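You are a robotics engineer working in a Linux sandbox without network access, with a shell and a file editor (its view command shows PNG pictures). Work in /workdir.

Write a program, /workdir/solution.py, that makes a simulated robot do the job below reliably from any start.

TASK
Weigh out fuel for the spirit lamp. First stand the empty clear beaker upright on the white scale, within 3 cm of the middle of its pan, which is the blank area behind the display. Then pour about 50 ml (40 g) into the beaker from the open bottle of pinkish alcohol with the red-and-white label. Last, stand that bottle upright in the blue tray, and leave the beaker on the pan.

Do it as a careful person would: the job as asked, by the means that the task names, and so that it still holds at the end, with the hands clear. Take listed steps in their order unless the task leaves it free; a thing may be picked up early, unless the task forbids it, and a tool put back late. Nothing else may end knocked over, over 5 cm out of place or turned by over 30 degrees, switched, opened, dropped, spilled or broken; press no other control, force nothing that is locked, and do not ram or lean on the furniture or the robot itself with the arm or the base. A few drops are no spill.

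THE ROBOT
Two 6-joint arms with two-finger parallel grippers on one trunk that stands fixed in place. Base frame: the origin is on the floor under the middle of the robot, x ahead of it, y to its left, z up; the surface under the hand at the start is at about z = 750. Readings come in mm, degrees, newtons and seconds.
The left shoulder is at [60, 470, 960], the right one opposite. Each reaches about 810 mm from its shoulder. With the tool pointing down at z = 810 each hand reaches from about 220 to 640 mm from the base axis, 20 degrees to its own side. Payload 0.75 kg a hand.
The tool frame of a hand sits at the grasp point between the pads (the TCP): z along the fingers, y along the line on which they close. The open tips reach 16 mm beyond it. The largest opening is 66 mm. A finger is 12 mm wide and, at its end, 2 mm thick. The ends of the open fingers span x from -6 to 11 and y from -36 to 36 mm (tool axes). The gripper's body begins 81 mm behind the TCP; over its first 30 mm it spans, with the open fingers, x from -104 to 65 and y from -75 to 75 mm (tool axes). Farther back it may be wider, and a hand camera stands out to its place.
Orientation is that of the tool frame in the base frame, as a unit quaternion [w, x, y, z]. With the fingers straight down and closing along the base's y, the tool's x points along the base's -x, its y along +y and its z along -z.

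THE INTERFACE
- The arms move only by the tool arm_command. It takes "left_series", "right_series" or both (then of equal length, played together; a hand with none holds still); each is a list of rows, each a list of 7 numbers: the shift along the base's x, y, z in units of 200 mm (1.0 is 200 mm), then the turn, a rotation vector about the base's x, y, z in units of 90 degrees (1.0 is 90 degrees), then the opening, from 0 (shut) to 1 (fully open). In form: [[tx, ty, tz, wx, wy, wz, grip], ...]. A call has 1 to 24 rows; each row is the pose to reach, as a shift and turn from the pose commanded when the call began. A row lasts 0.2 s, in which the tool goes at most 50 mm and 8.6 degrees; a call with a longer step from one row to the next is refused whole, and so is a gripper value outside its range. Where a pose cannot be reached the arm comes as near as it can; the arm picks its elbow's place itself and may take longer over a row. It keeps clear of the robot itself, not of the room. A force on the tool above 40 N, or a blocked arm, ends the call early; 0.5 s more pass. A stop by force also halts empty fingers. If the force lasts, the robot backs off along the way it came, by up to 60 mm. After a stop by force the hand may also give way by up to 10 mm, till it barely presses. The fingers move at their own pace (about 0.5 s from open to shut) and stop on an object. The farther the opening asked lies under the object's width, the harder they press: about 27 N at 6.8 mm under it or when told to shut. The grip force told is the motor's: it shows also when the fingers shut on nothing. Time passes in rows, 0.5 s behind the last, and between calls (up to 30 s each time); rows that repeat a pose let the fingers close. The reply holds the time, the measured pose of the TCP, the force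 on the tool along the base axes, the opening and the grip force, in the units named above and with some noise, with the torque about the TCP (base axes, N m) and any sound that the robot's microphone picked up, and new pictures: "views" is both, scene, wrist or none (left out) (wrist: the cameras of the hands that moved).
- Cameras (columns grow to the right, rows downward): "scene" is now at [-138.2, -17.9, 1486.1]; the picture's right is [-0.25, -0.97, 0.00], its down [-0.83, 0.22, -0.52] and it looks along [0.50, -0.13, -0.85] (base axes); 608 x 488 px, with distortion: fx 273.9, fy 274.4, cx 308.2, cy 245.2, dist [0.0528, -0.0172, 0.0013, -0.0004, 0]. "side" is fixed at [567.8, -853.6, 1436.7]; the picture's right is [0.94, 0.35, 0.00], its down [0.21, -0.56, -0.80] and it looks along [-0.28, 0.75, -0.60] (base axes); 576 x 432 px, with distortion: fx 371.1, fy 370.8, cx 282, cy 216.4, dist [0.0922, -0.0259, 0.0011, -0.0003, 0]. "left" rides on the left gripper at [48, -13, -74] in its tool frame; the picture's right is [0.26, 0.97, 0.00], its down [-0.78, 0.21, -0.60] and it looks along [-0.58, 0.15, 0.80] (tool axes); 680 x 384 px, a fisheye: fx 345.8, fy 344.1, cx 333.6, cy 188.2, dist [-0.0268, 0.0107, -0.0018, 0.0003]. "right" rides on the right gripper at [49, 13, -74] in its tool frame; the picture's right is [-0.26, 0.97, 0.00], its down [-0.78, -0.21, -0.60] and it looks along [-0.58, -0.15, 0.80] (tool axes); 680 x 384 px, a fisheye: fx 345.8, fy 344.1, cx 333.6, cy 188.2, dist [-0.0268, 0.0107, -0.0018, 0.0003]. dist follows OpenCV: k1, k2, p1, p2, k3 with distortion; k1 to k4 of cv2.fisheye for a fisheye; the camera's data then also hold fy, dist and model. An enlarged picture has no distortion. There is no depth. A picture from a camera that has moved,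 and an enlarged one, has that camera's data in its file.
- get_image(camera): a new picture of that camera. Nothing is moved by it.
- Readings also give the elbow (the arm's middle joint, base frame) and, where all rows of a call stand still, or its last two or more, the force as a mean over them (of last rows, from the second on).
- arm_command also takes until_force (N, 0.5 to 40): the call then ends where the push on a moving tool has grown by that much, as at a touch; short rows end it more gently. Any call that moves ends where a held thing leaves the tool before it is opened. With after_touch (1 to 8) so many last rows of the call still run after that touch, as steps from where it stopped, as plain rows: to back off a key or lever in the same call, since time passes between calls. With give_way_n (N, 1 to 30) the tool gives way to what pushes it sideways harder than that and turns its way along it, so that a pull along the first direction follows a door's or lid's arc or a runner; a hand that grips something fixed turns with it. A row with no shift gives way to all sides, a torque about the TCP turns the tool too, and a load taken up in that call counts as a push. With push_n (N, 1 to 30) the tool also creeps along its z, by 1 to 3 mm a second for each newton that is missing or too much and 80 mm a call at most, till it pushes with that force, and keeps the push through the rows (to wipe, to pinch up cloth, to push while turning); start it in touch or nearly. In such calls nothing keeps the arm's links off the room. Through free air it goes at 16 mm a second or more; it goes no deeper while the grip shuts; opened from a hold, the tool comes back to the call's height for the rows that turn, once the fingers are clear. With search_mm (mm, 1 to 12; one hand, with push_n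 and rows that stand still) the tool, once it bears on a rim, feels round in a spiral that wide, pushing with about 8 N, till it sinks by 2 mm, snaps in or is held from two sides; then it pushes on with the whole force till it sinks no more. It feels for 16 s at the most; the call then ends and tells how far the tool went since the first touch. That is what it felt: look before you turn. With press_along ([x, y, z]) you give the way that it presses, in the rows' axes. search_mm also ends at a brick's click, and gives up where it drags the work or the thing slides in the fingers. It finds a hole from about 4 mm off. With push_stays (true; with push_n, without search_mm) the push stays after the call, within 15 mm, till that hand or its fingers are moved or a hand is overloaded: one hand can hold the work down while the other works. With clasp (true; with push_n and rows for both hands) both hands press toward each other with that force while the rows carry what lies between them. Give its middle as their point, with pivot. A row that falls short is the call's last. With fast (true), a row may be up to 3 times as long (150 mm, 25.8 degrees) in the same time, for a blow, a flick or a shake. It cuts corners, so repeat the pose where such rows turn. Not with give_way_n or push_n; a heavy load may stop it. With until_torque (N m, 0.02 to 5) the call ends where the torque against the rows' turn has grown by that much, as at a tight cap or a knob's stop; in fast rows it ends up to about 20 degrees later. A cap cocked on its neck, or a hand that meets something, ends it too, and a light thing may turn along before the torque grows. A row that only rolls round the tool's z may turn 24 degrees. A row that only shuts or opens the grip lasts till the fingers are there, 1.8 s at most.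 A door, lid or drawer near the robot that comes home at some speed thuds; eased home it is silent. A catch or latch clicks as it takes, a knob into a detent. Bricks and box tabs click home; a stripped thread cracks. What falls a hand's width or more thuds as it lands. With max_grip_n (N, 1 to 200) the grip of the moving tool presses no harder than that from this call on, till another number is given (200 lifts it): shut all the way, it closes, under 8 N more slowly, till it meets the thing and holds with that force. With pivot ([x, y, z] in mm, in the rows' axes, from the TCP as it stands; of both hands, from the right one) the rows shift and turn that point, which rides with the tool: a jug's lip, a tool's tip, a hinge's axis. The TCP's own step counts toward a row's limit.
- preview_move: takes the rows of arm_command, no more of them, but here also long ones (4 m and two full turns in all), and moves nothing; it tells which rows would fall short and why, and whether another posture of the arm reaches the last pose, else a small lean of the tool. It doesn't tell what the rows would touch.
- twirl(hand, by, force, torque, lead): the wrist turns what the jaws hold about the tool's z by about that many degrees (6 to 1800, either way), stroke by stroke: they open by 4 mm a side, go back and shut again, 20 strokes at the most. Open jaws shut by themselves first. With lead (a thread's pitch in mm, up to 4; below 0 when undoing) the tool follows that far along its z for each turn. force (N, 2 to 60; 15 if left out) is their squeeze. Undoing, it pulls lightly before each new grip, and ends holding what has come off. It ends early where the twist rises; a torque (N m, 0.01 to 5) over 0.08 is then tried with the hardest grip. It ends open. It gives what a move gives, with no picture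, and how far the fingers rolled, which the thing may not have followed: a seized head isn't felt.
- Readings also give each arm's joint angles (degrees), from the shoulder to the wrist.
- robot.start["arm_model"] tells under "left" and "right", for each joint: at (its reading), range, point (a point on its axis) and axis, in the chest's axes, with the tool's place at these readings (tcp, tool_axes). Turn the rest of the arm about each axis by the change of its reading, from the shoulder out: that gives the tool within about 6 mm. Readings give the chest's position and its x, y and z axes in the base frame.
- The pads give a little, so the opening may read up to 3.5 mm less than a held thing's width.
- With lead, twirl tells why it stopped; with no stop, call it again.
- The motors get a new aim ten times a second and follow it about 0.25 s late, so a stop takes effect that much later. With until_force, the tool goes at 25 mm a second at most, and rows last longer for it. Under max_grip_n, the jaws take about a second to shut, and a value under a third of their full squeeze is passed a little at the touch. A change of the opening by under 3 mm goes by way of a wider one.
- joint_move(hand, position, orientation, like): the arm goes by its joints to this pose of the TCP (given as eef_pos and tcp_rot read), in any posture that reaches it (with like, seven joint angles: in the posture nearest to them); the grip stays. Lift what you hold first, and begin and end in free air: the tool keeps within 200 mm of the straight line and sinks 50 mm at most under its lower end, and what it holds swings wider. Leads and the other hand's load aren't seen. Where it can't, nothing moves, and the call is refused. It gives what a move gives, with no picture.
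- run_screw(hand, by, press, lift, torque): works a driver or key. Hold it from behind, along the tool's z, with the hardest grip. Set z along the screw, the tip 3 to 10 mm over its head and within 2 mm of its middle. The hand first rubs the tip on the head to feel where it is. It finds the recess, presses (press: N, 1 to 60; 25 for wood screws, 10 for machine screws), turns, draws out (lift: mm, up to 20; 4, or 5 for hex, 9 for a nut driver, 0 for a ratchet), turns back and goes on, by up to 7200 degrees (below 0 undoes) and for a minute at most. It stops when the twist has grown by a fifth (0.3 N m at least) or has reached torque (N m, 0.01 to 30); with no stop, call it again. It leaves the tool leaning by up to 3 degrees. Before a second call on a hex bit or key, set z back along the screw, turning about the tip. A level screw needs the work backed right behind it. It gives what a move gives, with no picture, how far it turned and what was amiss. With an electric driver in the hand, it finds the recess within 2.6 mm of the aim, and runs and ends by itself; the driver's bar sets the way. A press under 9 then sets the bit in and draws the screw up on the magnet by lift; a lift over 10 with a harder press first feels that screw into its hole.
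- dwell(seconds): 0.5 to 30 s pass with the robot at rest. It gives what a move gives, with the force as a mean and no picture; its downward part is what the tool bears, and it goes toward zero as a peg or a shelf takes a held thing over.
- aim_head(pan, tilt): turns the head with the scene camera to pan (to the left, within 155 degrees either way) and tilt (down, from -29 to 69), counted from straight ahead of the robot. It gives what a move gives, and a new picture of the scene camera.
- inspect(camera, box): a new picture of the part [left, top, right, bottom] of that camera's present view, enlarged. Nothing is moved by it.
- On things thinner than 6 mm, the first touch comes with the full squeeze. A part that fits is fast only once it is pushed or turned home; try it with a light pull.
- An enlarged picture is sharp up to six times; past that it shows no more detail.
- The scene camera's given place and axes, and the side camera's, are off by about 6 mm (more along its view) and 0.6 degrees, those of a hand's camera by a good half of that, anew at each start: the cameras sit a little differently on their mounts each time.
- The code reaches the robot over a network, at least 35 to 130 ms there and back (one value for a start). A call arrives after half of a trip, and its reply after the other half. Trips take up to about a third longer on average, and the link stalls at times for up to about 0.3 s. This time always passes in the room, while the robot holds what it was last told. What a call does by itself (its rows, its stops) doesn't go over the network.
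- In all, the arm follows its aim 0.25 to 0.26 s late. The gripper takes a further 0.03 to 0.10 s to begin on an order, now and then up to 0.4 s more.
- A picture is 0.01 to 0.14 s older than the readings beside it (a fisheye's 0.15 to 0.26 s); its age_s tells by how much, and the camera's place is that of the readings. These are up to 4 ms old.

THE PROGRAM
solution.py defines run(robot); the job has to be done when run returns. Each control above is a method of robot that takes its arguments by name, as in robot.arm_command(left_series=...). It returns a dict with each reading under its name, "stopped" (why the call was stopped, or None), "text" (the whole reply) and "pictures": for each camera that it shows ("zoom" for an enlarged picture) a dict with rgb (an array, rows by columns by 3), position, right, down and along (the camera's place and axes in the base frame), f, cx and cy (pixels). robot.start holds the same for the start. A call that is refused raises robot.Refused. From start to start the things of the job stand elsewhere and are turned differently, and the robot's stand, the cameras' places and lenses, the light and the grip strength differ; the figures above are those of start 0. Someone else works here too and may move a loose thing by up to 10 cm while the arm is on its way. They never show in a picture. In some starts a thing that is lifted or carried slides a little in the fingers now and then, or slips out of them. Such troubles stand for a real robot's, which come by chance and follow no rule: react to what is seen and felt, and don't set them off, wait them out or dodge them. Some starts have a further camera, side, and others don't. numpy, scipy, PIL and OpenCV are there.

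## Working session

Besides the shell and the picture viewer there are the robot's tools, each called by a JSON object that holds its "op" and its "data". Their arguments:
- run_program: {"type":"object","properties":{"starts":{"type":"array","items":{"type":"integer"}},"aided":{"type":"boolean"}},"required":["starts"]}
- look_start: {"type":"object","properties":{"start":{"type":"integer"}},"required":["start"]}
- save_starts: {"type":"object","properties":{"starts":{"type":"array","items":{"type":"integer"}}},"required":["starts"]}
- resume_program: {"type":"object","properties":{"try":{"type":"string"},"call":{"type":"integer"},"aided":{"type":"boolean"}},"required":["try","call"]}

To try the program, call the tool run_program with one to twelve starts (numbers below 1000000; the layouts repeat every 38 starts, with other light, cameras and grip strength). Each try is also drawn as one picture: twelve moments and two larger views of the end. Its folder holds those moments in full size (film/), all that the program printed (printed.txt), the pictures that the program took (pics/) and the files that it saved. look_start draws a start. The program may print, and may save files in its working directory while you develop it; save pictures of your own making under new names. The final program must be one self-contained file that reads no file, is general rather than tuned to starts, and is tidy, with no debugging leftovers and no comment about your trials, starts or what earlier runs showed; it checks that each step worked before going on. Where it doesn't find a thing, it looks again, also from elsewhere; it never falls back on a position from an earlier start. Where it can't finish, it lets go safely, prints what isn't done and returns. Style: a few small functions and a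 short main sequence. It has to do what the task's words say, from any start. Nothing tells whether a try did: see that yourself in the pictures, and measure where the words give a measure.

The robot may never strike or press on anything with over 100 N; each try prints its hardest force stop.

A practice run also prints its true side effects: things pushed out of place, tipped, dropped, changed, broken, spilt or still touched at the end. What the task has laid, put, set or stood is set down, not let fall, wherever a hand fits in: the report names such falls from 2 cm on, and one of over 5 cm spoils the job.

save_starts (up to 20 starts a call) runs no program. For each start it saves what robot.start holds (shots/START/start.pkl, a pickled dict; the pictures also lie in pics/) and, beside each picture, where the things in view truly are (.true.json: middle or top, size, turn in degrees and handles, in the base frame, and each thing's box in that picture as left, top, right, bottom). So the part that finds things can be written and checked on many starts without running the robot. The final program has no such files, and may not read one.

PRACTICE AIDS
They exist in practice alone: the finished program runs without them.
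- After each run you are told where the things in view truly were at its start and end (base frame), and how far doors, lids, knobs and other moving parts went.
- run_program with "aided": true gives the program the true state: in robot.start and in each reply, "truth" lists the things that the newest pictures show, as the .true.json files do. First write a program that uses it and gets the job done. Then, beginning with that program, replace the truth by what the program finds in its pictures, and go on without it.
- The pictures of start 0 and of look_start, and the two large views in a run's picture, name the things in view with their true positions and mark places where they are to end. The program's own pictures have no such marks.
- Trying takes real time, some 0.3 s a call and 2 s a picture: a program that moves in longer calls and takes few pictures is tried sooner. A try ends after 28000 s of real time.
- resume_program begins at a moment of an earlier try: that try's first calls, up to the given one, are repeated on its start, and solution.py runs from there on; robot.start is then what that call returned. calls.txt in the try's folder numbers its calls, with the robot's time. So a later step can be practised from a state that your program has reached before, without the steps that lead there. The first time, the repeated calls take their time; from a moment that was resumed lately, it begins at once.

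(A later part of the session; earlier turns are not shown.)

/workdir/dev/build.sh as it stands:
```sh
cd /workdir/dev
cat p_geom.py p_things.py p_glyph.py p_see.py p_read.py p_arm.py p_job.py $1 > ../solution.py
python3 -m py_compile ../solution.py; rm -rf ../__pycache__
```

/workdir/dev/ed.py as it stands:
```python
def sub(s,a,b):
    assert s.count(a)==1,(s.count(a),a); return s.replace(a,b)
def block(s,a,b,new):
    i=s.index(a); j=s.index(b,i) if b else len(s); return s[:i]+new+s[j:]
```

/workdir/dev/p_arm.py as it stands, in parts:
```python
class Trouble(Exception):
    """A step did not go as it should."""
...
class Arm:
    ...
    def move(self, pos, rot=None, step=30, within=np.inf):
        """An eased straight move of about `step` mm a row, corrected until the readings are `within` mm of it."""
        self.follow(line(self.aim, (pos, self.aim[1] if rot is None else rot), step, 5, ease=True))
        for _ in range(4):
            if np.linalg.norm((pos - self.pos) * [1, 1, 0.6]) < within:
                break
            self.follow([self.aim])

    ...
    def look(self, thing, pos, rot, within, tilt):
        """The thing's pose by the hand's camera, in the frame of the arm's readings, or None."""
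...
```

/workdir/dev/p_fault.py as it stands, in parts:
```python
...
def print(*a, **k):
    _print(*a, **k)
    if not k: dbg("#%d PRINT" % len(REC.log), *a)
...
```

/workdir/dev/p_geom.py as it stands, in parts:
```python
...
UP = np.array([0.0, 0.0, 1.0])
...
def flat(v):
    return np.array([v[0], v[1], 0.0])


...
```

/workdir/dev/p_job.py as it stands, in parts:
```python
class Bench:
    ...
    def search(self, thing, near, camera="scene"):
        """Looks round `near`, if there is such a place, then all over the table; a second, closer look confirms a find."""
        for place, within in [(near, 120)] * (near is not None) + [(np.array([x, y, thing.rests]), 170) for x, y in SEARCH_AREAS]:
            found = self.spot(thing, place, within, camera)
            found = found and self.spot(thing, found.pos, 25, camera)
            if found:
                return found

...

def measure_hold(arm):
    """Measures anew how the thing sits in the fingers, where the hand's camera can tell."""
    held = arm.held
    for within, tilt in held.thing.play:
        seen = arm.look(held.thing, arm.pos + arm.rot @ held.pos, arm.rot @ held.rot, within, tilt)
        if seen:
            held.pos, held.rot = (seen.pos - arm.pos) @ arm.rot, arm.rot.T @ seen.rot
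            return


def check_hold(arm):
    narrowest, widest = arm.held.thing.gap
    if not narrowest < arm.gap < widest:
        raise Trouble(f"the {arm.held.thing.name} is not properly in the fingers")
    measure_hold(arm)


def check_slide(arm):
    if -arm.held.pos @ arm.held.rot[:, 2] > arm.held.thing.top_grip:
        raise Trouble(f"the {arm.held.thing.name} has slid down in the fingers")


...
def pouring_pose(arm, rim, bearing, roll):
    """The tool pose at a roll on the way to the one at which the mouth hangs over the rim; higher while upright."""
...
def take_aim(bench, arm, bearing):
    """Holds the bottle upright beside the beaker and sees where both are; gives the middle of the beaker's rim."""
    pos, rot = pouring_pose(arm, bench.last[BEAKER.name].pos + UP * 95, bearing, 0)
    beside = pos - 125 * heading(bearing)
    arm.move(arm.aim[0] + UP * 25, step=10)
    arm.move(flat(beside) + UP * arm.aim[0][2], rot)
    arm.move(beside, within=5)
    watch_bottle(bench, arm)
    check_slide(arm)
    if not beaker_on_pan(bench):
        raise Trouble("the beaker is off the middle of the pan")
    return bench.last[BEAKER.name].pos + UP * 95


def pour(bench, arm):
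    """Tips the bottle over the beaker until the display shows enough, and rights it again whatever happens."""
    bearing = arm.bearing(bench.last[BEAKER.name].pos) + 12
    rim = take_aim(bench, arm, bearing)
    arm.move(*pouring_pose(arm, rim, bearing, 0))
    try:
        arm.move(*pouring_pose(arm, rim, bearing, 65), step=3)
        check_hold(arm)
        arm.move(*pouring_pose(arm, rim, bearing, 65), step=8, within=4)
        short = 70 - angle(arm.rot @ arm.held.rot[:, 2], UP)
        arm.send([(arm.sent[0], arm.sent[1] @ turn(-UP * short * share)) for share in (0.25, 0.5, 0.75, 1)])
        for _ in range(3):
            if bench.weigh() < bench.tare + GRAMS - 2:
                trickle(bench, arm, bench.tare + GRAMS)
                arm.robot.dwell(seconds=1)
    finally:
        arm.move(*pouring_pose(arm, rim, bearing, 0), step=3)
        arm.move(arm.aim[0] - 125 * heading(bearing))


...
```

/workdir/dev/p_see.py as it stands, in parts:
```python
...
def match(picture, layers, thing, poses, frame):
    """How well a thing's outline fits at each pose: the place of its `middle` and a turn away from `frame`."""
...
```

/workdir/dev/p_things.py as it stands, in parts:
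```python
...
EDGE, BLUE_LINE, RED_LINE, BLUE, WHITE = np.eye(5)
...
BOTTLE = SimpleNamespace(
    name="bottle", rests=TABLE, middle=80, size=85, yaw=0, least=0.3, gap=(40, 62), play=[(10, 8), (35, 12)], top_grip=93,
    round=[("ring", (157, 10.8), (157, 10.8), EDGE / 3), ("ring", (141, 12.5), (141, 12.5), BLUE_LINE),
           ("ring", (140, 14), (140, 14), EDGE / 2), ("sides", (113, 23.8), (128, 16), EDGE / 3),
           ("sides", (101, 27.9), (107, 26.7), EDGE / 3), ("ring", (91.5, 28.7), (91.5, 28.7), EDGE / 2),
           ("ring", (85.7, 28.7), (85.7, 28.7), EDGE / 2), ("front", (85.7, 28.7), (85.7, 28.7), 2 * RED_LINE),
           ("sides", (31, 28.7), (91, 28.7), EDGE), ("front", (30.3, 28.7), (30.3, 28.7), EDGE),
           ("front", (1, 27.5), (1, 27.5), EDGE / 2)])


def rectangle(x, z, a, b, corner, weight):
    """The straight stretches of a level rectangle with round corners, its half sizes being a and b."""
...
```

View /workdir/pics/h75.png

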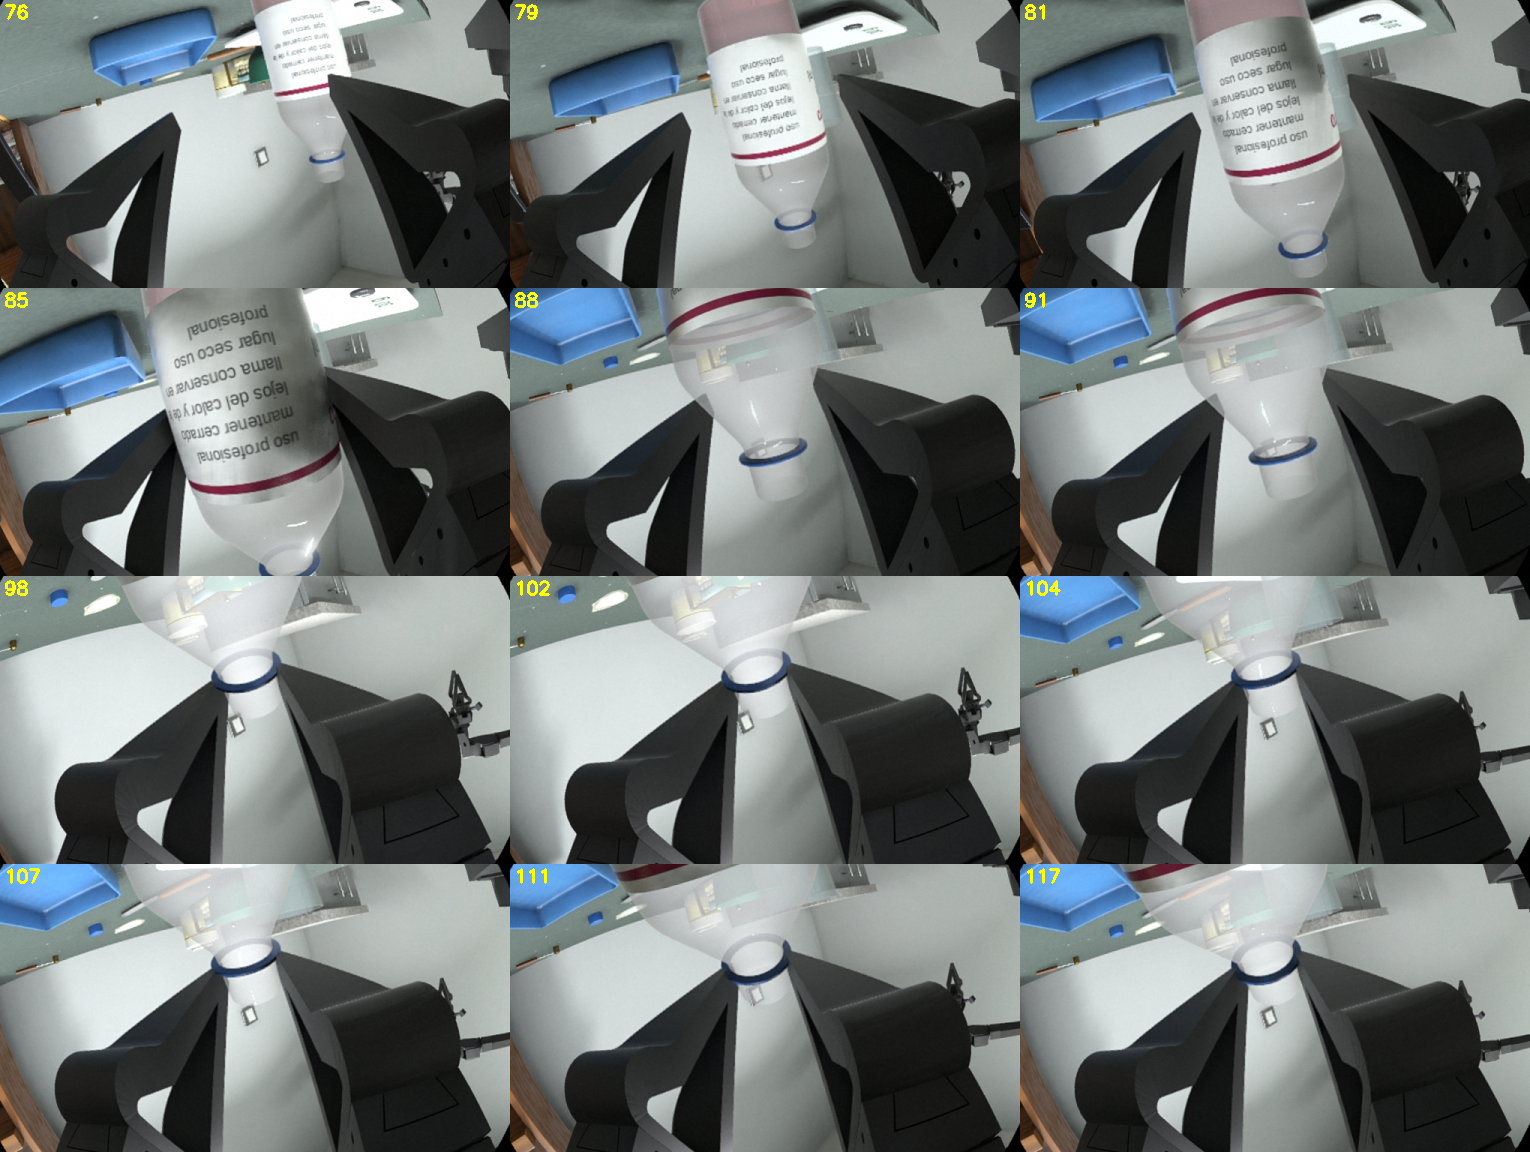

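```bash
cd /workdir/runs; grep -l -E "slid|properly" */printed.txt | while read f; do echo $f $(grep -E "slid|properly" $f | tr '\n' ';' | cut -c1-200); done; cd ../dev; cat p_see.py; cat p_rec.py; cat tr.sh; cat p_fault.py
```

```text
002_start0/printed.txt {'stopped': None, 'text': 'every row is in reach', 'every row is in reach': '', 'truth': [{'name': 'water beaker', 'centre': [416.0, 218.0, 798.0], 'size': [72.0, 70.0, 95.0], 'yaw': 152.0, 'tilt': 0,
016_start0/printed.txt the bottle has slid down in the fingers;
017_start21/printed.txt the bottle has slid down in the fingers;the bottle has slid down in the fingers;
021_start37/printed.txt the bottle has slid down in the fingers;
021_start75/printed.txt the bottle is not properly in the fingers;


def blur(image, sigma):
    return cv2.GaussianBlur(image, (0, 0), sigma)


def clues(picture):
    """Per pixel: the direction of lines and edges (two layers), then the four colour clues."""
    rgb = blur(picture["rgb"].astype("f4"), 0.8)
    dy, dx = np.gradient(np.sqrt(rgb + 4), axis=(0, 1))
    xx, yy, xy = (blur((a * b).sum(-1), 1.0) for a, b in ((dx, dx), (dy, dy), (dx, dy)))
    level = 2 * blur(xx + yy, 3.0) + 3 * np.percentile(xx + yy, 35) + 1e-4
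    r, g, b = np.moveaxis(rgb / (rgb.mean(-1, keepdims=True) + 15), -1, 0)
    blue, red = b - (r + g) / 2, r - g
    colours = [(blue - blur(blue, 7)) / 0.2, (red - blur(red, 7)) / 0.2, (blue - 0.15) / 0.2, (rgb.min(-1) - 110) / 50]
    return np.dstack([(xx - yy) / level, 2 * xy / level] + [np.clip(c, -0.3, 1) for c in colours])


def round_outline(parts, distance, height):
    """Curves and weights of a round thing, for a camera at that distance along its x and that height."""
    s = np.linspace(0, 1, 17)
    for kind, (h0, r0), (h1, r1), weight in parts:
        limb = np.arccos(np.clip((r0 + (r1 - r0) * (height - h0) / max(h1 - h0, 1)) / distance, -0.9, 0.9))
        spans = {"ring": [(-1.57, 1.57), (1.57, 4.71)], "front": [(-0.9 * limb, 0.9 * limb)],
                 "sides": [(limb, limb), (-limb, -limb)]}
        for a0, a1 in spans[kind]:
            a, r = a0 + s * (a1 - a0), r0 + s * (r1 - r0)
            yield np.c_[r * np.cos(a), r * np.sin(a), h0 + s * (h1 - h0)], weight


def match(picture, layers, thing, poses, frame):
    """How well a thing's outline fits at each pose: the place of its `middle` and a turn away from `frame`."""
    rots = turn(poses[:, 3:]) @ frame
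    origins = poses[:, :3] - thing.middle * rots[:, :, 2]
    if thing.round:
        eye = np.einsum("nji,nj->ni", rots, picture["position"] - origins)
        rots = rots @ turn(UP * np.degrees(np.arctan2(eye[:, 1:2], eye[:, :1])))
        outline = round_outline(thing.round, np.hypot(eye[:, 0], eye[:, 1]).mean(), eye[:, 2].mean())
    else:
        outline = [(np.linspace(start, end, 17), weight) for start, end, weight in thing.lines]
    curves, weights = map(np.array, zip(*outline))
    points = curves.reshape(-1, 3) @ rots.transpose(0, 2, 1) + origins[:, None]
    pixels = project(picture, points).astype("f4").reshape(len(poses), len(curves), -1, 2)
    middles = ((pixels[:, :, 1:] + pixels[:, :, :-1]) / 2).reshape(len(poses), -1, 2)
    seen = cv2.remap(layers, middles, None, cv2.INTER_LINEAR).reshape(len(poses), len(curves), -1, 6)
    tx, ty = np.moveaxis(np.diff(pixels, axis=2), -1, 0)
    seen[..., 1] = (seen[..., 0] * (ty * ty - tx * tx) - seen[..., 1] * 2 * tx * ty) / (tx * tx + ty * ty + 1e-6)
    return (seen[..., 1:].mean(2) * weights).sum((1, 2)) / weights.sum()


def fit(picture, thing, place, spread, frame=np.eye(3)):
    """The thing's best pose and its score, within `spread` (mm, degrees) of a guess; a random search that narrows."""
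    rng = np.random.default_rng(0)
    sharp = clues(picture)
    soft = blur(sharp, 3.0)
    pixel = np.linalg.norm(place - picture["position"]) / picture["f"]
    spread, guess = np.array(spread, float), np.r_[place + thing.middle * frame[:, 2], 0, 0, 0]
    poses = guess + rng.uniform(-1, 1, (16000, 6)) * spread
    scores = np.concatenate([match(picture, soft, thing, part, frame) for part in np.split(poses, 32)])
    results = []
    for _ in range(4):
        best, cover = poses[np.argmax(scores)], np.diag(np.minimum(spread, [5 * pixel] * 3 + [4] * 3) ** 2)
        scores[np.linalg.norm(poses[:, :3] - best[:3], axis=1) < 10 * pixel] = -1
        for layers in [soft] * 6 + [sharp] * 10:
            cloud = rng.multivariate_normal(best, cover, 200)
            beyond = np.maximum(np.abs(cloud - guess) - spread, 0)
            score = match(picture, layers, thing, cloud, frame) - 0.01 * (beyond ** 2).sum(1)
            top = cloud[np.argsort(score)[-20:]]
            best, cover = top.mean(0), 0.3 * cover + (top - best).T @ (top - best) / len(top)
        rot, score = turn(best[3:]) @ frame, match(picture, sharp, thing, best[None], frame)[0]
        results.append(SimpleNamespace(pos=best[:3] - thing.middle * rot[:, 2], rot=rot, score=score))
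    return max(results, key=lambda result: result.score)


# ---- development recorder
import pickle, time, sys, io
TRUE = dict(beaker=("water beaker", "centre", 47.5), bottle=("alcohol bottle", "centre", 79), scale=("kitchen scale pan", "top", 0), tray=("finished tray", "top", 0))
def _stack():
    who, stack = sys._getframe(2), []
    while who and who.f_code.co_name != "run":
        stack.append(who.f_code.co_name); who = who.f_back
    return [s for s in stack[::-1] if s not in ("next_step", "follow", "send", "zoom", "search", "<lambda>", "<listcomp>", "take_aim", "take_stock", "beaker_on_pan", "bottle_in_tray")]
class Recorder:
    def __init__(self, robot):
        self.r, self.log, self.tag = robot, [], ""
        self.start, self.Refused, self.last = robot.start, robot.Refused, robot.start
        self.out = open("trace.txt", "w")
        self.known = {t["name"]: t for t in robot.start.get("truth", [])}
    def __getattr__(self, name):
        def call(**kw):
            stack = _stack()
            r = getattr(self.r, name)(**kw)
            self.last = r
            for t in r.get("truth", []):
                old = self.known.get(t["name"])
                key = "centre" if "centre" in t else "top"
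                inhand = any(a.held and a.held.thing.name in t["name"] for a in ARMS.values())
                if old and t["name"] in ("water beaker", "alcohol bottle", "kitchen scale pan", "finished tray") and not inhand:
                    if np.linalg.norm(np.subtract(old[key], t[key])) > 2.9:
                        dbg("#%d MOVED" % (len(self.log) + 1), "/".join(stack), t["name"], old[key], t[key], "tilt", t.get("tilt"))
                self.known[t["name"]] = t
            keep = dict(r)
            keep["pictures"] = {k: dict(p) for k, p in r["pictures"].items()}
            self.log.append(dict(n=len(self.log) + 1, call=name, args=kw, reply=keep, tag="/".join(stack), stack=stack))
            extra = [l for l in r["text"].split("\n") if ("hand" in l or not l.startswith(("left", "right", "chest", "head", "clock"))) and "cx and cy" not in l and l != "taken" and name != "preview_move"]
            side = "left" if "left_series" in kw or kw.get("hand") == "left" else "right"
            tr = {t["name"]: t for t in r.get("truth", [])}.get("water beaker" if ARMS[side].posture == OVERHEAD else "alcohol bottle")
            if name in ("arm_command", "joint_move"):
                arm = ARMS[side]
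                info = "%s %s off %s gap %s Fz %s" % (side[0], r[side + "_eef_pos"], np.array(r[side + "_eef_pos"]) - arm.aim[0], r[side + "_finger_gap"], r[side + "_ft_force"][2])
                if tr: info += " TRUE %s tilt %s foot %s" % (tr["centre"], tr["tilt"], tr["foot_top_z"][0])
            else:
                info = r["text"][:60] if name == "preview_move" else ""
            if name not in ("inspect", "get_image") or extra:
                print("#%d %s [%s] %s %s" % (len(self.log), r.get("clock", ""), "/".join(stack), info, extra or ""), file=self.out, flush=True)
            return r
        return call
def dbg(*a):
    REC.out.write("     " + " ".join(map(str, a)) + "\n"); REC.out.flush()
np.set_printoptions(precision=1, suppress=True, linewidth=200)
_fit, _read, _init, ARMS = fit, read_display, Arm.__init__, {}
def _arm_init(self, robot, side):
    _init(self, robot, side); ARMS[side] = self
Arm.__init__ = _arm_init
def fit(picture, thing, place, spread, frame=np.eye(3)):
    f = _fit(picture, thing, place, spread, frame)
    if thing is FINGERS:
        dbg("fingers %.2f" % f.score, (f.pos - place) @ frame); return f
    name, key, h = TRUE[thing.name]
    t = REC.known.get(name)
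    REC.log[-1]["fit"] = dict(thing=thing.name, place=place, spread=spread, frame=frame, pos=f.pos, rot=f.rot, score=f.score, position=picture["position"])
    dbg("#%d fit" % len(REC.log), "/".join(_stack()), thing.name, "%.2f" % f.score, f.pos, "tilt %.1f" % angle(f.rot[:, 2], UP), "err", t and f.pos + h * f.rot[:, 2] - t[key])
    return f
def read_display(*a):
    v = _read(*a); REC.log[-1]["grams"] = v; dbg("#%d grams" % len(REC.log), v); return v
_print = print
def print(*a, **k):
    _print(*a, **k)
    if not k: dbg("#%d PRINT" % len(REC.log), *a)
_run, ATTEMPTS = run, 6
def run(robot):
    global REC
    REC = Recorder(robot)
    try:
        _run(REC)
    finally:
        for l in REC.log:
            for p in l["reply"]["pictures"].values():
                p["rgb"] = cv2.imencode(".png", p["rgb"])[1]
        pickle.dump(REC.log, open("log.pkl", "wb"))
# sh tr.sh RUN FROM TO
awk -v a=$2 -v b=$3 '{n=$1; sub("#","",n); if(n+0>=a && n+0<=b) print}' /workdir/runs/$1/trace.txt | sed -e 's/pick_beaker/pk/;s/place_beaker/pl/;s/pick_bottle/pk/;s/place_bottle/pl/;s/take_hold/th/;s/check_hold/ch/;s/watch_bottle/w/;s/\.0,/,/g;s/\.0\]/]/g;s/^ *//;s/  */ /g' | cut -c1-150


# ---- development recorder
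import pickle, time, sys, io
TRUE = dict(beaker=("water beaker", "centre", 47.5), bottle=("alcohol bottle", "centre", 79), scale=("kitchen scale pan", "top", 0), tray=("finished tray", "top", 0))
def _stack():
    who, stack = sys._getframe(2), []
    while who and who.f_code.co_name != "run":
        stack.append(who.f_code.co_name); who = who.f_back
    return [s for s in stack[::-1] if s not in ("next_step", "follow", "send", "zoom", "search", "<lambda>", "<listcomp>", "take_aim", "take_stock", "beaker_on_pan", "bottle_in_tray")]
class Recorder:
    def __init__(self, robot):
        self.r, self.log, self.tag = robot, [], ""
        self.start, self.Refused, self.last = robot.start, robot.Refused, robot.start
        self.out = open("trace.txt", "w")
        self.known = {t["name"]: t for t in robot.start.get("truth", [])}
    def __getattr__(self, name):
        def call(**kw):
            stack = _stack()
            r = getattr(self.r, name)(**kw)
            self.last = r
            for t in r.get("truth", []):
                old = self.known.get(t["name"])
                key = "centre" if "centre" in t else "top"
                inhand = any(a.held and a.held.thing.name in t["name"] for a in ARMS.values())
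                if old and t["name"] in ("water beaker", "alcohol bottle", "kitchen scale pan", "finished tray") and not inhand:
                    if np.linalg.norm(np.subtract(old[key], t[key])) > 2.9:
                        dbg("#%d MOVED" % (len(self.log) + 1), "/".join(stack), t["name"], old[key], t[key], "tilt", t.get("tilt"))
                self.known[t["name"]] = t
            keep = dict(r)
            keep["pictures"] = {k: dict(p) for k, p in r["pictures"].items()}
            self.log.append(dict(n=len(self.log) + 1, call=name, args=kw, reply=keep, tag="/".join(stack), stack=stack))
            extra = [l for l in r["text"].split("\n") if ("hand" in l or not l.startswith(("left", "right", "chest", "head", "clock"))) and "cx and cy" not in l and l != "taken" and name != "preview_move"]
            side = "left" if "left_series" in kw or kw.get("hand") == "left" else "right"
            tr = {t["name"]: t for t in r.get("truth", [])}.get("water beaker" if ARMS[side].posture == OVERHEAD else "alcohol bottle")
            if name in ("arm_command", "joint_move"):
                arm = ARMS[side]
                info = "%s %s off %s gap %s Fz %s" % (side[0], r[side + "_eef_pos"], np.array(r[side + "_eef_pos"]) - arm.aim[0], r[side + "_finger_gap"], r[side + "_ft_force"][2])
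                if tr: info += " TRUE %s tilt %s foot %s" % (tr["centre"], tr["tilt"], tr["foot_top_z"][0])
            else:
                info = r["text"][:60] if name == "preview_move" else ""
            if name not in ("inspect", "get_image") or extra:
                print("#%d %s [%s] %s %s" % (len(self.log), r.get("clock", ""), "/".join(stack), info, extra or ""), file=self.out, flush=True)
            return r
        return call
def dbg(*a):
    REC.out.write("     " + " ".join(map(str, a)) + "\n"); REC.out.flush()
np.set_printoptions(precision=1, suppress=True, linewidth=200)
_fit, _read, _init, ARMS = fit, read_display, Arm.__init__, {}
def _arm_init(self, robot, side):
    _init(self, robot, side); ARMS[side] = self
Arm.__init__ = _arm_init
def fit(picture, thing, place, spread, frame=np.eye(3)):
    f = _fit(picture, thing, place, spread, frame)
    if thing is FINGERS:
        dbg("fingers %.2f" % f.score, (f.pos - place) @ frame); return f
    name, key, h = TRUE[thing.name]
    t = REC.known.get(name)
    REC.log[-1]["fit"] = dict(thing=thing.name, place=place, spread=spread, frame=frame, pos=f.pos, rot=f.rot, score=f.score, position=picture["position"])
    dbg("#%d fit" % len(REC.log), "/".join(_stack()), thing.name, "%.2f" % f.score, f.pos, "tilt %.1f" % angle(f.rot[:, 2], UP), "err", t and f.pos + h * f.rot[:, 2] - t[key])
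    return f
def read_display(*a):
    v = _read(*a); REC.log[-1]["grams"] = v; dbg("#%d grams" % len(REC.log), v); return v
_print = print
def print(*a, **k):
    _print(*a, **k)
    if not k: dbg("#%d PRINT" % len(REC.log), *a)
_run, ATTEMPTS = run, 6
def run(robot):
    global REC
    REC = Recorder(robot)
    try:
        _run(REC)
    finally:
        for l in REC.log:
            for p in l["reply"]["pictures"].values():
                p["rgb"] = cv2.imencode(".png", p["rgb"])[1]
        pickle.dump(REC.log, open("log.pkl", "wb"))
ATTEMPTS = 10
_done = set()
def _once(key):
    if key not in _done:
        _done.add(key); raise Trouble("test fault: " + key)
_carry_over, _take_aim, _weigh = carry_over, take_aim, Bench.weigh
def carry_over(bench, arm, support, offset, rot):
    r = _carry_over(bench, arm, support, offset, rot); _once("over the " + support.name); return r
def take_aim(*a):
    r = _take_aim(*a); _once("beside the beaker"); return r
def _w(self):
    g = _weigh(self)
    if self.tare is not None and g > self.tare + 18: _once("mid-pour")
    return g
Bench.weigh = _w
```

```bash
cd /workdir/dev; cat common.py vis.py t12.py sm.py held.py | cut -c1-220
```

```text
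import json,glob,pickle,numpy as np,cv2
def truth(s):
    seen={}
    for f in glob.glob(f'/workdir/shots/{s}/pics/*.true.json'):
        for t in json.load(open(f))['things']:
            seen[t['name']]=t
    return seen
def start(s):
    return pickle.load(open(f'/workdir/shots/{s}/start.pkl','rb'))
def sheet(ims,cols,path,scale=1):
    h=max(i.shape[0] for i in ims); w=max(i.shape[1] for i in ims)
    rows=(len(ims)+cols-1)//cols
    out=np.zeros((rows*h,cols*w,3),np.uint8)
    for k,i in enumerate(ims):
        if i.ndim==2: i=np.dstack([i]*3)
        out[(k//cols)*h:(k//cols)*h+i.shape[0],(k%cols)*w:(k%cols)*w+i.shape[1]]=i
    if scale!=1: out=cv2.resize(out,None,fx=scale,fy=scale,interpolation=cv2.INTER_AREA if scale<1 else cv2.INTER_CUBIC)
    cv2.imwrite(path,out[...,::-1])
def load(run):
    log=pickle.load(open(f'/workdir/runs/{run}/log.pkl','rb'))
    for l in log:
        for p in l['reply']['pictures'].values():
            p['rgb']=cv2.imdecode(p['rgb'],1); l['pic']=p
        l['truth']={t['name']:t for t in l['reply'].get('truth',[])}
    return log
def fit_h(i,h): return cv2.resize(i,None,fx=h/i.shape[0],fy=h/i.shape[0],interpolation=cv2.INTER_AREA)
from common import *
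import time,os
for f in ('p_geom.py','p_things.py','p_glyph.py','p_see.py','p_read.py'): exec(open('/workdir/dev/'+f).read())
np.set_printoptions(precision=1,suppress=True,linewidth=200)
def curves_of(pic,shape,pos,rot):
    if shape.round:
        eye=rot.T@(pic['position']-pos); rot=rot@turn(UP*azimuth(eye)); o=round_outline(shape.round,np.hypot(*eye[:2]),eye[2])
    else: o=[(np.linspace(a,b,17),w) for a,b,w in shape.lines]
    return project(pic,np.array([c for c,w in o])@rot.T+pos)
def draw(pic,shape,pos,rot,text='',crop=None,k=1):
    im=cv2.resize(pic['rgb'],None,fx=k,fy=k,interpolation=cv2.INTER_CUBIC); uv=(curves_of(pic,shape,pos,rot)+.5)*k-.5
    for p in uv.reshape(-1,2): cv2.circle(im,(int(p[0]*16),int(p[1]*16)),12,(255,255,0),-1,cv2.LINE_AA,4)
    if crop:
        c=(uv.reshape(-1,2).min(0)+uv.reshape(-1,2).max(0))/2; im=cv2.getRectSubPix(im,crop,(float(c[0]),float(c[1])))
    cv2.putText(im,text,(2,14),0,.5,(0,255,255),1); return im
S8=[1,4,5,6,7,9,10,11,12,15]
_c={}
def log(r):
    if r not in _c: _c[r]=load(r)
    return _c[r]
def entries(r,tag): return [l for l in log(r) if 'pic' in l and l['tag']==tag]
def known(r,l):
    k={}
    for e in log(r):
        k.update(e['truth'])
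        if e is l: break
    return k
def place(k,what):
    return {'beaker':lambda:np.array(k['water beaker']['centre'])-UP*47.5,'bottle':lambda:np.array(k['alcohol bottle']['centre'])-UP*79,
     'scale':lambda:np.array(k['kitchen scale pan']['top']),'tray':lambda:np.array(k['finished tray']['top'])}[what]()
SH=dict(beaker=BEAKER,bottle=BOTTLE,scale=SCALE,tray=TRAY)
import glob,re,sys
for d in sorted(glob.glob('/workdir/runs/%s_start*'%sys.argv[1])):
    T=open(d+'/trace.txt').read().split('\n'); cur=[]
    for l in T:
        if not l.startswith('#'): continue
        m=re.search(r'\[(\S*)\] [lr] .* off \[\s*(\S+)\s+(\S+)\s+(\S+?)\s*\] gap (\S+) Fz (\S+)(?: TRUE .* tilt (\d+) foot (\S+))?',l)
        if not m: continue
        if '/lower' in m[1]: cur.append(m)
        elif cur:
            print(d.split('/')[-1].ljust(12),cur[0][1].split('/')[0][-6:],'lag',' '.join('%.0f'%float(c[4]) for c in cur),'| foot',' '.join((c[8] or '?')[1:-2] for c in cur),'| tilt',cur[-1][7]); cur=[]
"""python3 sm.py RUN : compact summary of each start of a run"""
import sys,glob,re
for d in sorted(glob.glob('/workdir/runs/%s_start*'%sys.argv[1]),key=lambda d:int(re.findall(r'start(\d+)',d)[0])):
    try: T=open(d+'/trace.txt').read().split('\n')
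    except Exception: print(d,'no trace'); continue
    sc={}
    for l in T:
        m=re.match(r'\s+#(\d+) fit (\S+) (\w+) (-?[\d.]+) ',l)
        if m:
            tag=m[2]; k=m[3][:3]+('-held' if 'check_hold' in tag else '-look' if 'look' in tag else '-watch' if 'watch' in tag else '-unm' if 'unmoved' in tag else '')
            sc.setdefault(k,[]).append(m[4].replace('0.','.'))
    last=[l for l in T if l.startswith('#')][-1].split()[:2]
    print('==',d.split('/')[-1],*last,'|',' '.join('%s %s'%(k,' '.join(v) if k.endswith(('look','watch')) else min(v,key=float)) for k,v in sc.items() if '-' in k))
    def small(l):
        v=re.findall(r'\[([-\d., ]+)\]',l)
        if 'MOVED' not in l or len(v)<2: return False
        a,b=[[float(x) for x in w.split(',')] for w in v[:2]]
        return sum((x-y)**2 for x,y in zip(a,b))<64 and int(float(l.split()[-1].replace('None','0')))<7
    shown=0
    for l in T:
        if small(l) or shown>9: continue
        shown+= 'MOVED' in l or 'PRINT' in l
        if 'MOVED' in l or 'PRINT' in l or (l.startswith('#') and l.rstrip().endswith("']") ): print('   ',l.strip().replace('.0,',',').replace('.0]',']')[:150])
from vis import *
import sys
from scipy.spatial.transform import Rotation
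def pose(rep,side):
    w,x,y,z=rep[side+'_tcp_rot']; return np.array(rep[side+'_eef_pos']),Rotation.from_quat([x,y,z,w]).as_matrix()
for r in sys.argv[1:]:
    out=[]; last=None
    for l in pickle.load(open(f'/workdir/runs/{r}/log.pkl','rb')):
        if 'right_eef_pos' in l['reply']: rep=l['reply']
        if l['tag'].endswith('take_hold/set_grip'): out.append('|'); last=None
        if 'fit' in l and l['call']=='get_image' and 'check_hold' in l['tag']:
            side=l['args']['camera']; P,R=pose(rep,side)
            f=l['fit']; v=np.r_[(f['pos']+75*f['rot'][:,2]-P)@R,np.degrees(np.arctan2(*(R.T@-f['rot'][:,2])[[2,0]]))]
            if last is None or np.abs(v-last).max()>2.5 or f['score']<.3: out.append('%s#%d%s%.2f'%(f['thing'][:2],l['n'],str(v.round().astype(int).tolist()).replace(' ',''),f['score']))
            last=v
    print(r,*out)
```

```bash
cd /workdir/dev; python3 held.py $(cd ../runs; ls -d 01[2-6]_start*) 2>&1 | cut -c1-260
```

```text
012_start11 | be#20[2,32,8,75]0.52 | be#55[2,-33,10,74]0.49 | bo#109[2,0,-2,25]0.48
012_start14 | be#20[3,32,9,76]0.56 be#22[3,32,10,78]0.51 | bo#72[-2,0,-2,25]0.44 bo#150[3,0,1,26]0.43 bo#217[7,0,2,27]0.44 | bo#259[-1,-1,-3,24]0.43 bo#322[6,-1,-10,30]0.33 | bo#360[1,-1,-3,25]0.42 bo#448[8,-1,-9,29]0.34 | bo#483[0,-1,-3,25]0.44 | bo#610[0,-1,
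012_start15 | be#20[3,33,7,76]0.55 | bo#70[-1,0,-1,25]0.44 | bo#245[0,0,-1,25]0.42 | bo#347[-1,0,-1,25]0.43 | bo#445[0,0,-1,25]0.42 | bo#544[1,0,0,24]0.44 | bo#667[1,0,0,24]0.44 | bo#765[0,0,-1,25]0.43 | bo#865[-1,0,-1,25]0.44 | bo#963[1,0,-1,25]0.45
012_start5 | be#35[3,33,8,75]0.55 | bo#84[-1,-1,-1,25]0.43 bo#89[2,-1,-4,25]0.42 bo#95[6,-1,-3,26]0.43
012_start7 | be#34[6,31,10,72]0.41 | be#68[2,-34,7,73]0.39 be#72[1,-36,10,74]0.34 be#74[3,-33,9,81]0.40 | bo#124[1,-1,-3,25]0.44
012_start9 | be#36[5,33,12,74]0.60 | be#71[5,-33,9,75]0.41 be#75[5,-33,10,79]0.53 | bo#122[1,-1,-2,25]0.44 bo#195[2,-1,-5,23]0.46
013_start0 | be#21[2,32,8,76]0.54 be#23[2,33,9,79]0.47 be#26[2,32,10,83]0.50 | bo#71[1,0,-2,25]0.42
013_start10 | be#18[3,32,6,75]0.55 | be#51[1,-33,9,75]0.51 | bo#105[-1,-1,-2,25]0.45 | bo#427[0,0,-1,25]0.53 bo#685[4,-1,3,26]0.53 | bo#729[-1,0,-2,25]0.53 | bo#1031[-2,0,-3,25]0.53
013_start13 | be#20[4,33,9,75]0.53 | bo#71[3,-1,-1,24]0.36 bo#76[9,0,-2,26]0.35 bo#82[19,0,0,23]0.47
013_start14 | be#21[4,32,7,76]0.60 | bo#73[-1,0,-1,25]0.42 bo#78[4,0,0,28]0.41
013_start15 | be#20[2,34,8,75]0.56 | bo#70[0,0,0,25]0.43
013_start16 | be#20[2,33,9,74]0.47 be#22[2,32,9,78]0.49 | be#58[8,-31,12,61]0.52 | bo#98[0,0,0,26]0.42 bo#182[3,0,0,28]0.47
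013_start17 | be#20[2,33,8,75]0.54 | bo#73[-1,-1,-1,24]0.42
013_start18 | be#21[3,33,9,75]0.52 | bo#71[-2,0,-1,25]0.41 | bo#395[-1,0,-2,25]0.43 | bo#698[0,0,-1,25]0.42 | bo#1008[0,0,-1,25]0.43 | bo#1317[-1,0,-2,25]0.44
013_start19 | be#21[3,32,9,75]0.57 | be#55[4,-32,4,63]0.51 | bo#107[-5,-1,-1,25]0.39
013_start2 | be#19[6,-32,11,76]0.57 be#21[5,-33,12,80]0.49 | bo#77[0,0,0,25]0.45 bo#150[4,-1,-4,24]0.46
013_start3 | be#20[2,32,9,75]0.56 | bo#70[2,1,-2,25]0.44
013_start8 | be#20[3,31,5,68]0.52 be#22[4,31,7,72]0.40 | bo#60[1,0,-2,25]0.38 bo#71[5,0,-4,25]0.34
014_start10 | be#18[3,32,5,75]0.56 | be#52[0,-33,8,75]0.54 | bo#107[0,-1,-2,25]0.44 bo#112[3,-1,-5,27]0.47 bo#118[6,-1,-7,28]0.37 bo#185[8,-1,-9,32]0.42
014_start16 | be#21[3,32,11,75]0.49 be#23[3,32,11,77]0.47 | be#57[7,-31,9,61]0.49 be#62[6,-32,11,66]0.42 | bo#110[0,-1,-1,26]0.40
014_start18 | be#22[5,32,10,74]0.55 | bo#73[-1,0,-1,25]0.40
014_start39 | be#18[7,-30,7,63]0.56 | bo#74[0,0,1,25]0.48
014_start42 | be#20[2,33,7,75]0.44 | bo#76[1,-1,-1,25]0.43 bo#87[8,-1,1,27]0.43 bo#150[11,0,3,29]0.48
014_start43 | be#34[1,33,8,75]0.55 | bo#81[-1,2,-1,25]0.37 bo#92[7,1,0,29]0.43 bo#167[7,1,1,32]0.44
014_start44 | be#21[4,31,7,76]0.63 | bo#69[-4,2,-2,25]0.43
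014_start45 | be#18[3,32,9,75]0.56 | be#51[5,-32,10,73]0.52 | bo#108[-3,1,-2,24]0.40
014_start47 | be#34[4,32,8,76]0.62 | be#68[3,-34,10,75]0.54 | bo#121[-1,-1,-1,24]0.45 bo#197[1,-2,-5,21]0.47
014_start49 | be#35[4,32,9,75]0.60 | be#69[5,-33,8,75]0.52 | bo#127[2,0,-2,25]0.46 | bo#256[-1,0,2,25]0.54
014_start50 | be#35[2,32,7,76]0.56 | be#71[1,-34,7,76]0.46 | bo#127[-3,-1,-1,24]0.42
014_start8 | be#20[4,31,7,67]0.52 | bo#71[3,0,0,24]0.38 bo#147[4,0,-2,26]0.39
015_start38 | be#20[3,33,9,74]0.55 | bo#72[2,-1,1,24]0.50
015_start40 | be#19[2,-34,6,76]0.48 be#24[4,-33,5,79]0.52 | bo#76[1,0,0,25]0.42 bo#152[3,-2,-3,27]0.42
015_start41 | be#20[2,32,8,75]0.56 | bo#70[2,0,0,24]0.49 bo#75[6,1,-4,28]0.38 bo#81[10,1,-7,30]0.40
015_start46 | be#20[3,34,9,70]0.42 | bo#71[2,-1,-1,25]0.43
015_start48 | be#20[4,32,7,75]0.60 | be#54[3,-31,8,76]0.51 | bo#106[-1,1,-2,25]0.38
015_start51 | be#20[4,33,9,75]0.58 | bo#72[-2,-1,-1,25]0.40 bo#146[1,-1,-2,28]0.44
015_start52 | be#20[1,33,9,75]0.51 | bo#72[-2,1,0,25]0.39
015_start53 | be#20[3,33,8,76]0.49 | bo#70[1,0,-2,25]0.41
015_start54 | be#21[6,31,7,65]0.58 | bo#76[0,-1,-1,25]0.39
015_start55 | be#20[2,31,6,76]0.53 | bo#71[-2,0,-2,24]0.43
015_start56 | be#35[3,34,14,74]0.50 | bo#86[-2,-1,-2,25]0.46
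015_start57 | be#20[2,33,10,75]0.50 | be#54[4,-32,5,67]0.50 | bo#108[-3,-1,-1,25]0.40 bo#113[0,-1,0,27]0.40
016_start0 | be#34[5,32,10,75]0.54 | be#71[5,32,8,75]0.57 be#76[4,32,8,78]0.48 | bo#123[3,0,-1,24]0.42 bo#125[8,0,10,21]0.20 bo#126[8,0,9,21]0.20 bo#127[21,1,6,25]0.48 | bo#160[-1,0,-2,25]0.42 | bo#208[0,0,-3,25]0.41 bo#213[4,0,-5,22]0.41 bo#219[14,1,-1,22]0.4
016_start10 | be#19[4,32,7,76]0.58 | be#56[2,32,7,76]0.56 | be#89[0,-33,9,75]0.55 | bo#145[2,-1,-2,25]0.42 bo#150[4,0,-5,27]0.46 | bo#194[0,-1,-2,25]0.44 bo#199[3,0,-5,27]0.44 bo#205[8,-2,-7,29]0.39 | bo#293[1,-1,-2,25]0.43 bo#295[7,-2,7,18]0.22 bo#296[8,-2,6,
016_start14 | be#21[3,32,7,76]0.60 | be#56[3,32,9,75]0.59 be#58[3,32,10,77]0.52 be#61[2,32,10,81]0.58 | bo#106[-1,0,-2,25]0.41 | bo#152[0,0,-1,25]0.44 bo#163[5,-1,-1,28]0.43 | bo#254[0,-1,-3,25]0.43 | bo#365[0,0,-2,24]0.43 bo#371[3,-1,-1,27]0.41
```

```bash
cd /workdir/dev; python3 - <<'E'
import glob,re,numpy as np
B=[];K=[]
for d in sorted(glob.glob('/workdir/runs/01[2-6]_start*')):
    b=[];k=[]
    for l in open(d+'/trace.txt'):
        m=re.search(r'\[(\S*)\] [lr] .* gap (\S+) Fz',l)
        if not m or 'let_go' in m[1] or 'close_in' in m[1]: continue
        g=float(m[2])
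        if re.match('pour|place_bottle|pick_bottle/take_hold',m[1]): b.append(g)
        if re.match('place_beaker|pick_beaker/take_hold',m[1]): k.append(g)
    if b and k: print(d[-11:],min(b),max(b),'|',min(k),max(k),end=' ;; ')
E
grep -h "finger_gap" -r /workdir/runs/00[1-3]_start0/printed.txt | head -3 | cut -c1-200
```

```text
012_start11 52.2 52.4 | 2.9 3.8 ;; 012_start14 50.2 53.5 | 3.3 3.6 ;; 012_start15 52.8 53.1 | 3.6 3.6 ;; /012_start5 52.0 53.2 | 3.6 3.8 ;; /012_start7 52.0 52.0 | 2.1 3.6 ;; /012_start9 51.7 52.4 | 3.0 3.6 ;; /013_start0 52.0 52.8 | 2.1 3.4 ;; 013_start10 50.8 52.9 | 2.5 3.2 ;; 013_start13 50.4 52.5 | 3.5 3.8 ;; 013_start14 53.5 53.5 | 3.6 4.0 ;; 013_start15 53.1 53.1 | 3.6 3.6 ;; 013_start16 53.4 53.6 | 3.4 4.8 ;; 013_start17 53.6 53.6 | 2.3 2.3 ;; 013_start18 52.5 53.5 | 2.3 2.3 ;; 013_start19 53.4 53.4 | 2.3 5.5 ;; /013_start2 51.9 53.4 | 2.4 2.7 ;; /013_start3 52.4 52.4 | 3.4 3.4 ;; /013_start8 51.6 52.6 | 2.9 3.1 ;; 014_start10 50.0 51.8 | 2.5 2.9 ;; 014_start16 53.4 53.4 | 3.1 4.9 ;; 014_start18 53.5 53.5 | 3.1 3.1 ;; 014_start39 53.4 53.8 | 4.3 4.3 ;; 014_start42 53.4 53.4 | 2.4 2.4 ;; 014_start43 53.3 53.6 | 2.9 2.9 ;; 014_start44 53.8 53.8 | 2.8 2.9 ;; 014_start45 53.3 53.3 | 3.5 3.8 ;; 014_start47 51.8 52.7 | 3.7 3.7 ;; 014_start49 52.1 53.8 | 2.8 3.1 ;; 014_start50 52.7 52.9 | 2.9 3.6 ;; /014_start8 51.8 52.8 | 3.1 3.4 ;; 015_start38 53.0 53.1 | 2.4 2.4 ;; 015_start40 52.0 53.4 | 2.0 2.7 ;; 015_start41 50.3 53.1 | 3.4 3.4 ;; 015_start46 52.4 52.4 | 2.9 2.9 ;; 015_start48 52.2 52.8 | 3.2 3.8 ;; 015_start51 53.2 53.6 | 3.8 3.8 ;; 015_start52 53.3 53.6 | 2.6 3.0 ;; 015_start53 52.6 52.8 | 3.6 3.6 ;; 015_start54 53.5 53.5 | 5.0 5.0 ;; 015_start55 53.2 53.2 | 2.4 2.4 ;; 015_start56 52.5 52.5 | 3.3 3.3 ;; 015_start57 53.2 53.5 | 3.1 4.9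 ;; /016_start0 51.7 53.0 | 2.6 3.1 ;; 016_start10 50.0 52.6 | 2.5 2.9 ;; 016_start14 52.1 53.5 | 3.0 3.6 ;; dict_keys(['stopped', 'text', 'clock', 'left_eef_pos', 'left_tcp_rot', 'left_ft_force', 'left_moment', 'left_finger_gap', 'left_grip_force', 'left_joint angles', 'left_elbow', 'right_eef_pos', 'right_
left_finger_gap: 66.0
right_finger_gap: 66.0
```

```bash
cd /workdir/dev; python3 - <<'E'
from ed import *
s=open('p_job.py').read()
s=block(s,'def measure_hold(arm):','def check_hold(arm):','''def measure_hold(arm):
    """Measures anew how the thing sits in the fingers: by the hand's camera or, if it has slid too far, by their gap."""
    held = arm.held
    if arm.gap > held.thing.gap[0]:
        for within, tilt in held.thing.play:
            seen = arm.look(held.thing, arm.pos + arm.rot @ held.pos, arm.rot @ held.rot, within, tilt)
            if seen:
                held.pos, held.rot = (seen.pos - arm.pos) @ arm.rot, arm.rot.T @ seen.rot
                return
    if held.thing is BOTTLE:
        held.pos = -np.interp(arm.gap, *BOTTLE_TAPER) * held.rot[:, 2]


''')
s=sub(s,'''    narrowest, widest = arm.held.thing.gap
    if not narrowest < arm.gap < widest:
        raise Trouble(f"the {arm.held.thing.name} is not properly in the fingers")
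    measure_hold(arm)
''','''    measure_hold(arm)
    narrowest, widest = arm.held.thing.gap
    if not narrowest < arm.gap < widest:
        raise Trouble(f"the {arm.held.thing.name} is not properly in the fingers")
''')
s=sub(s,'''    arm.move(arm.aim[0] + UP * 25, step=10)
    arm.move(flat(beside) + UP * arm.aim[0][2], rot)
    arm.move(beside, within=5)
''','''    arm.move(flat(arm.aim[0]) + UP * beside[2], step=15)
    arm.move(beside, rot, within=5)
''')
s=sub(s,'''    arm.move(*pouring_pose(arm, rim, bearing, 0))
    try:
        arm.move(*pouring_pose(arm, rim, bearing, 65), step=3)
        check_hold(arm)
''','''    upright = pouring_pose(arm, rim, bearing, 0)
    arm.move(*upright)
    try:
        arm.move(*pouring_pose(arm, rim, bearing, 65), step=3)
        check_hold(arm)
        check_slide(arm)
''')
s=sub(s,'''        arm.move(*pouring_pose(arm, rim, bearing, 0), step=3)
''','''        arm.move(*upright, step=3)
''')
open('p_job.py','w').write(s)
s=open('p_things.py').read()
s=sub(s,'gap=(40, 62)','gap=(47, 62)')
s=sub(s,'''           ("front", (1, 27.5), (1, 27.5), EDGE / 2)])
''','''           ("front", (1, 27.5), (1, 27.5), EDGE / 2)])
# Gaps between the fingers, and how high on the bottle's neck or shoulder they then hold it.
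BOTTLE_TAPER = [21, 30, 44, 52], [144, 132, 117, 106]
''')
open('p_things.py','w').write(s)
E
sh build.sh p_rec.py
```

```text
(no output)
```

{"op": "run_program", "data": {"starts": [75], "aided": true}}

```text
start 75: the program ran to its end; ended at 211 s after 218 calls; force stops 0; side effects: none; picture: runs/022_start75/film.png
truly, at the start (base frame, mm): water beaker middle [504.0, 198.0, 798.0], turned 33.0 degrees; kitchen scale pan top [430.0, -50.0, 768.0], turned -90.0 degrees; alcohol bottle middle [345.0, -210.0, 829.0], turned -148.0 degrees; finished tray top [505.0, -241.0, 754.0], turned 25.0 degrees; kitchen scale middle [412.0, -50.0, 759.0], turned -90.0 degrees; kitchen scale tare button middle [326.0, -105.0, 769.0], slid to -0.0 (shut 0.0, open 2.0); green mixing bowl middle [592.0, 60.0, 788.0], turned -90.0 degrees; blue job tray middle [505.0, -241.0, 765.0], turned 25.0 degrees; plaster mixing spatula middle [645.0, -59.0, 755.0], turned -28.0 degrees
truly, at the end (base frame, mm): water beaker middle [429.0, -49.0, 816.0], turned 116.0 degrees; kitchen scale pan top [430.0, -50.0, 768.0], turned -90.0 degrees; alcohol bottle middle [508.0, -238.0, 833.0], turned -140.0 degrees; finished tray top [505.0, -241.0, 754.0], turned 25.0 degrees; yellow note middle [742.0, -632.0, 1027.0], turned -90.0 degrees; white plastic dish middle [755.0, -614.0, 1067.0], turned -90.0 degrees; blue job tray middle [505.0, -241.0, 765.0], turned 25.0 degrees; black phone middle [763.0, -480.0, 829.0], turned -46.0 degrees; beige note middle [743.0, -747.0, 1012.0], turned -90.0 degrees; grey phone stand middle [758.0, -591.0, 766.0], turned -96.0 degrees; cream note middle [735.0, -828.0, 1012.0], turned -90.0 degrees
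truly, parts that move: kitchen scale tare button slides from 0 (shut) to 2 (open) mm: -0 at the start, -0 to -0 on the way, -0 at the end; articulator upper arm turns from 0 (shut) to 115 (open) degrees: -0 at the start, -0 to -0 on the way, -0 at the end; top bench drawer unit drawer slides from 0 (shut) to 495 (open) mm: 0 at the start, 0 to 0 on the way, 0 at the end; second bench drawer unit drawer slides from 0 (shut) to 495 (open) mm: 0 at the start, 0 to 0 on the way, 0 at the end
Done: 41 g poured.
```

{"op": "save_starts", "data": {"starts": [75]}}

```text
shots/75: start.pkl, pics/000_scene.true.json, pics/000_right.true.json, pics/000_left.true.json, pics/000_side.true.json
```

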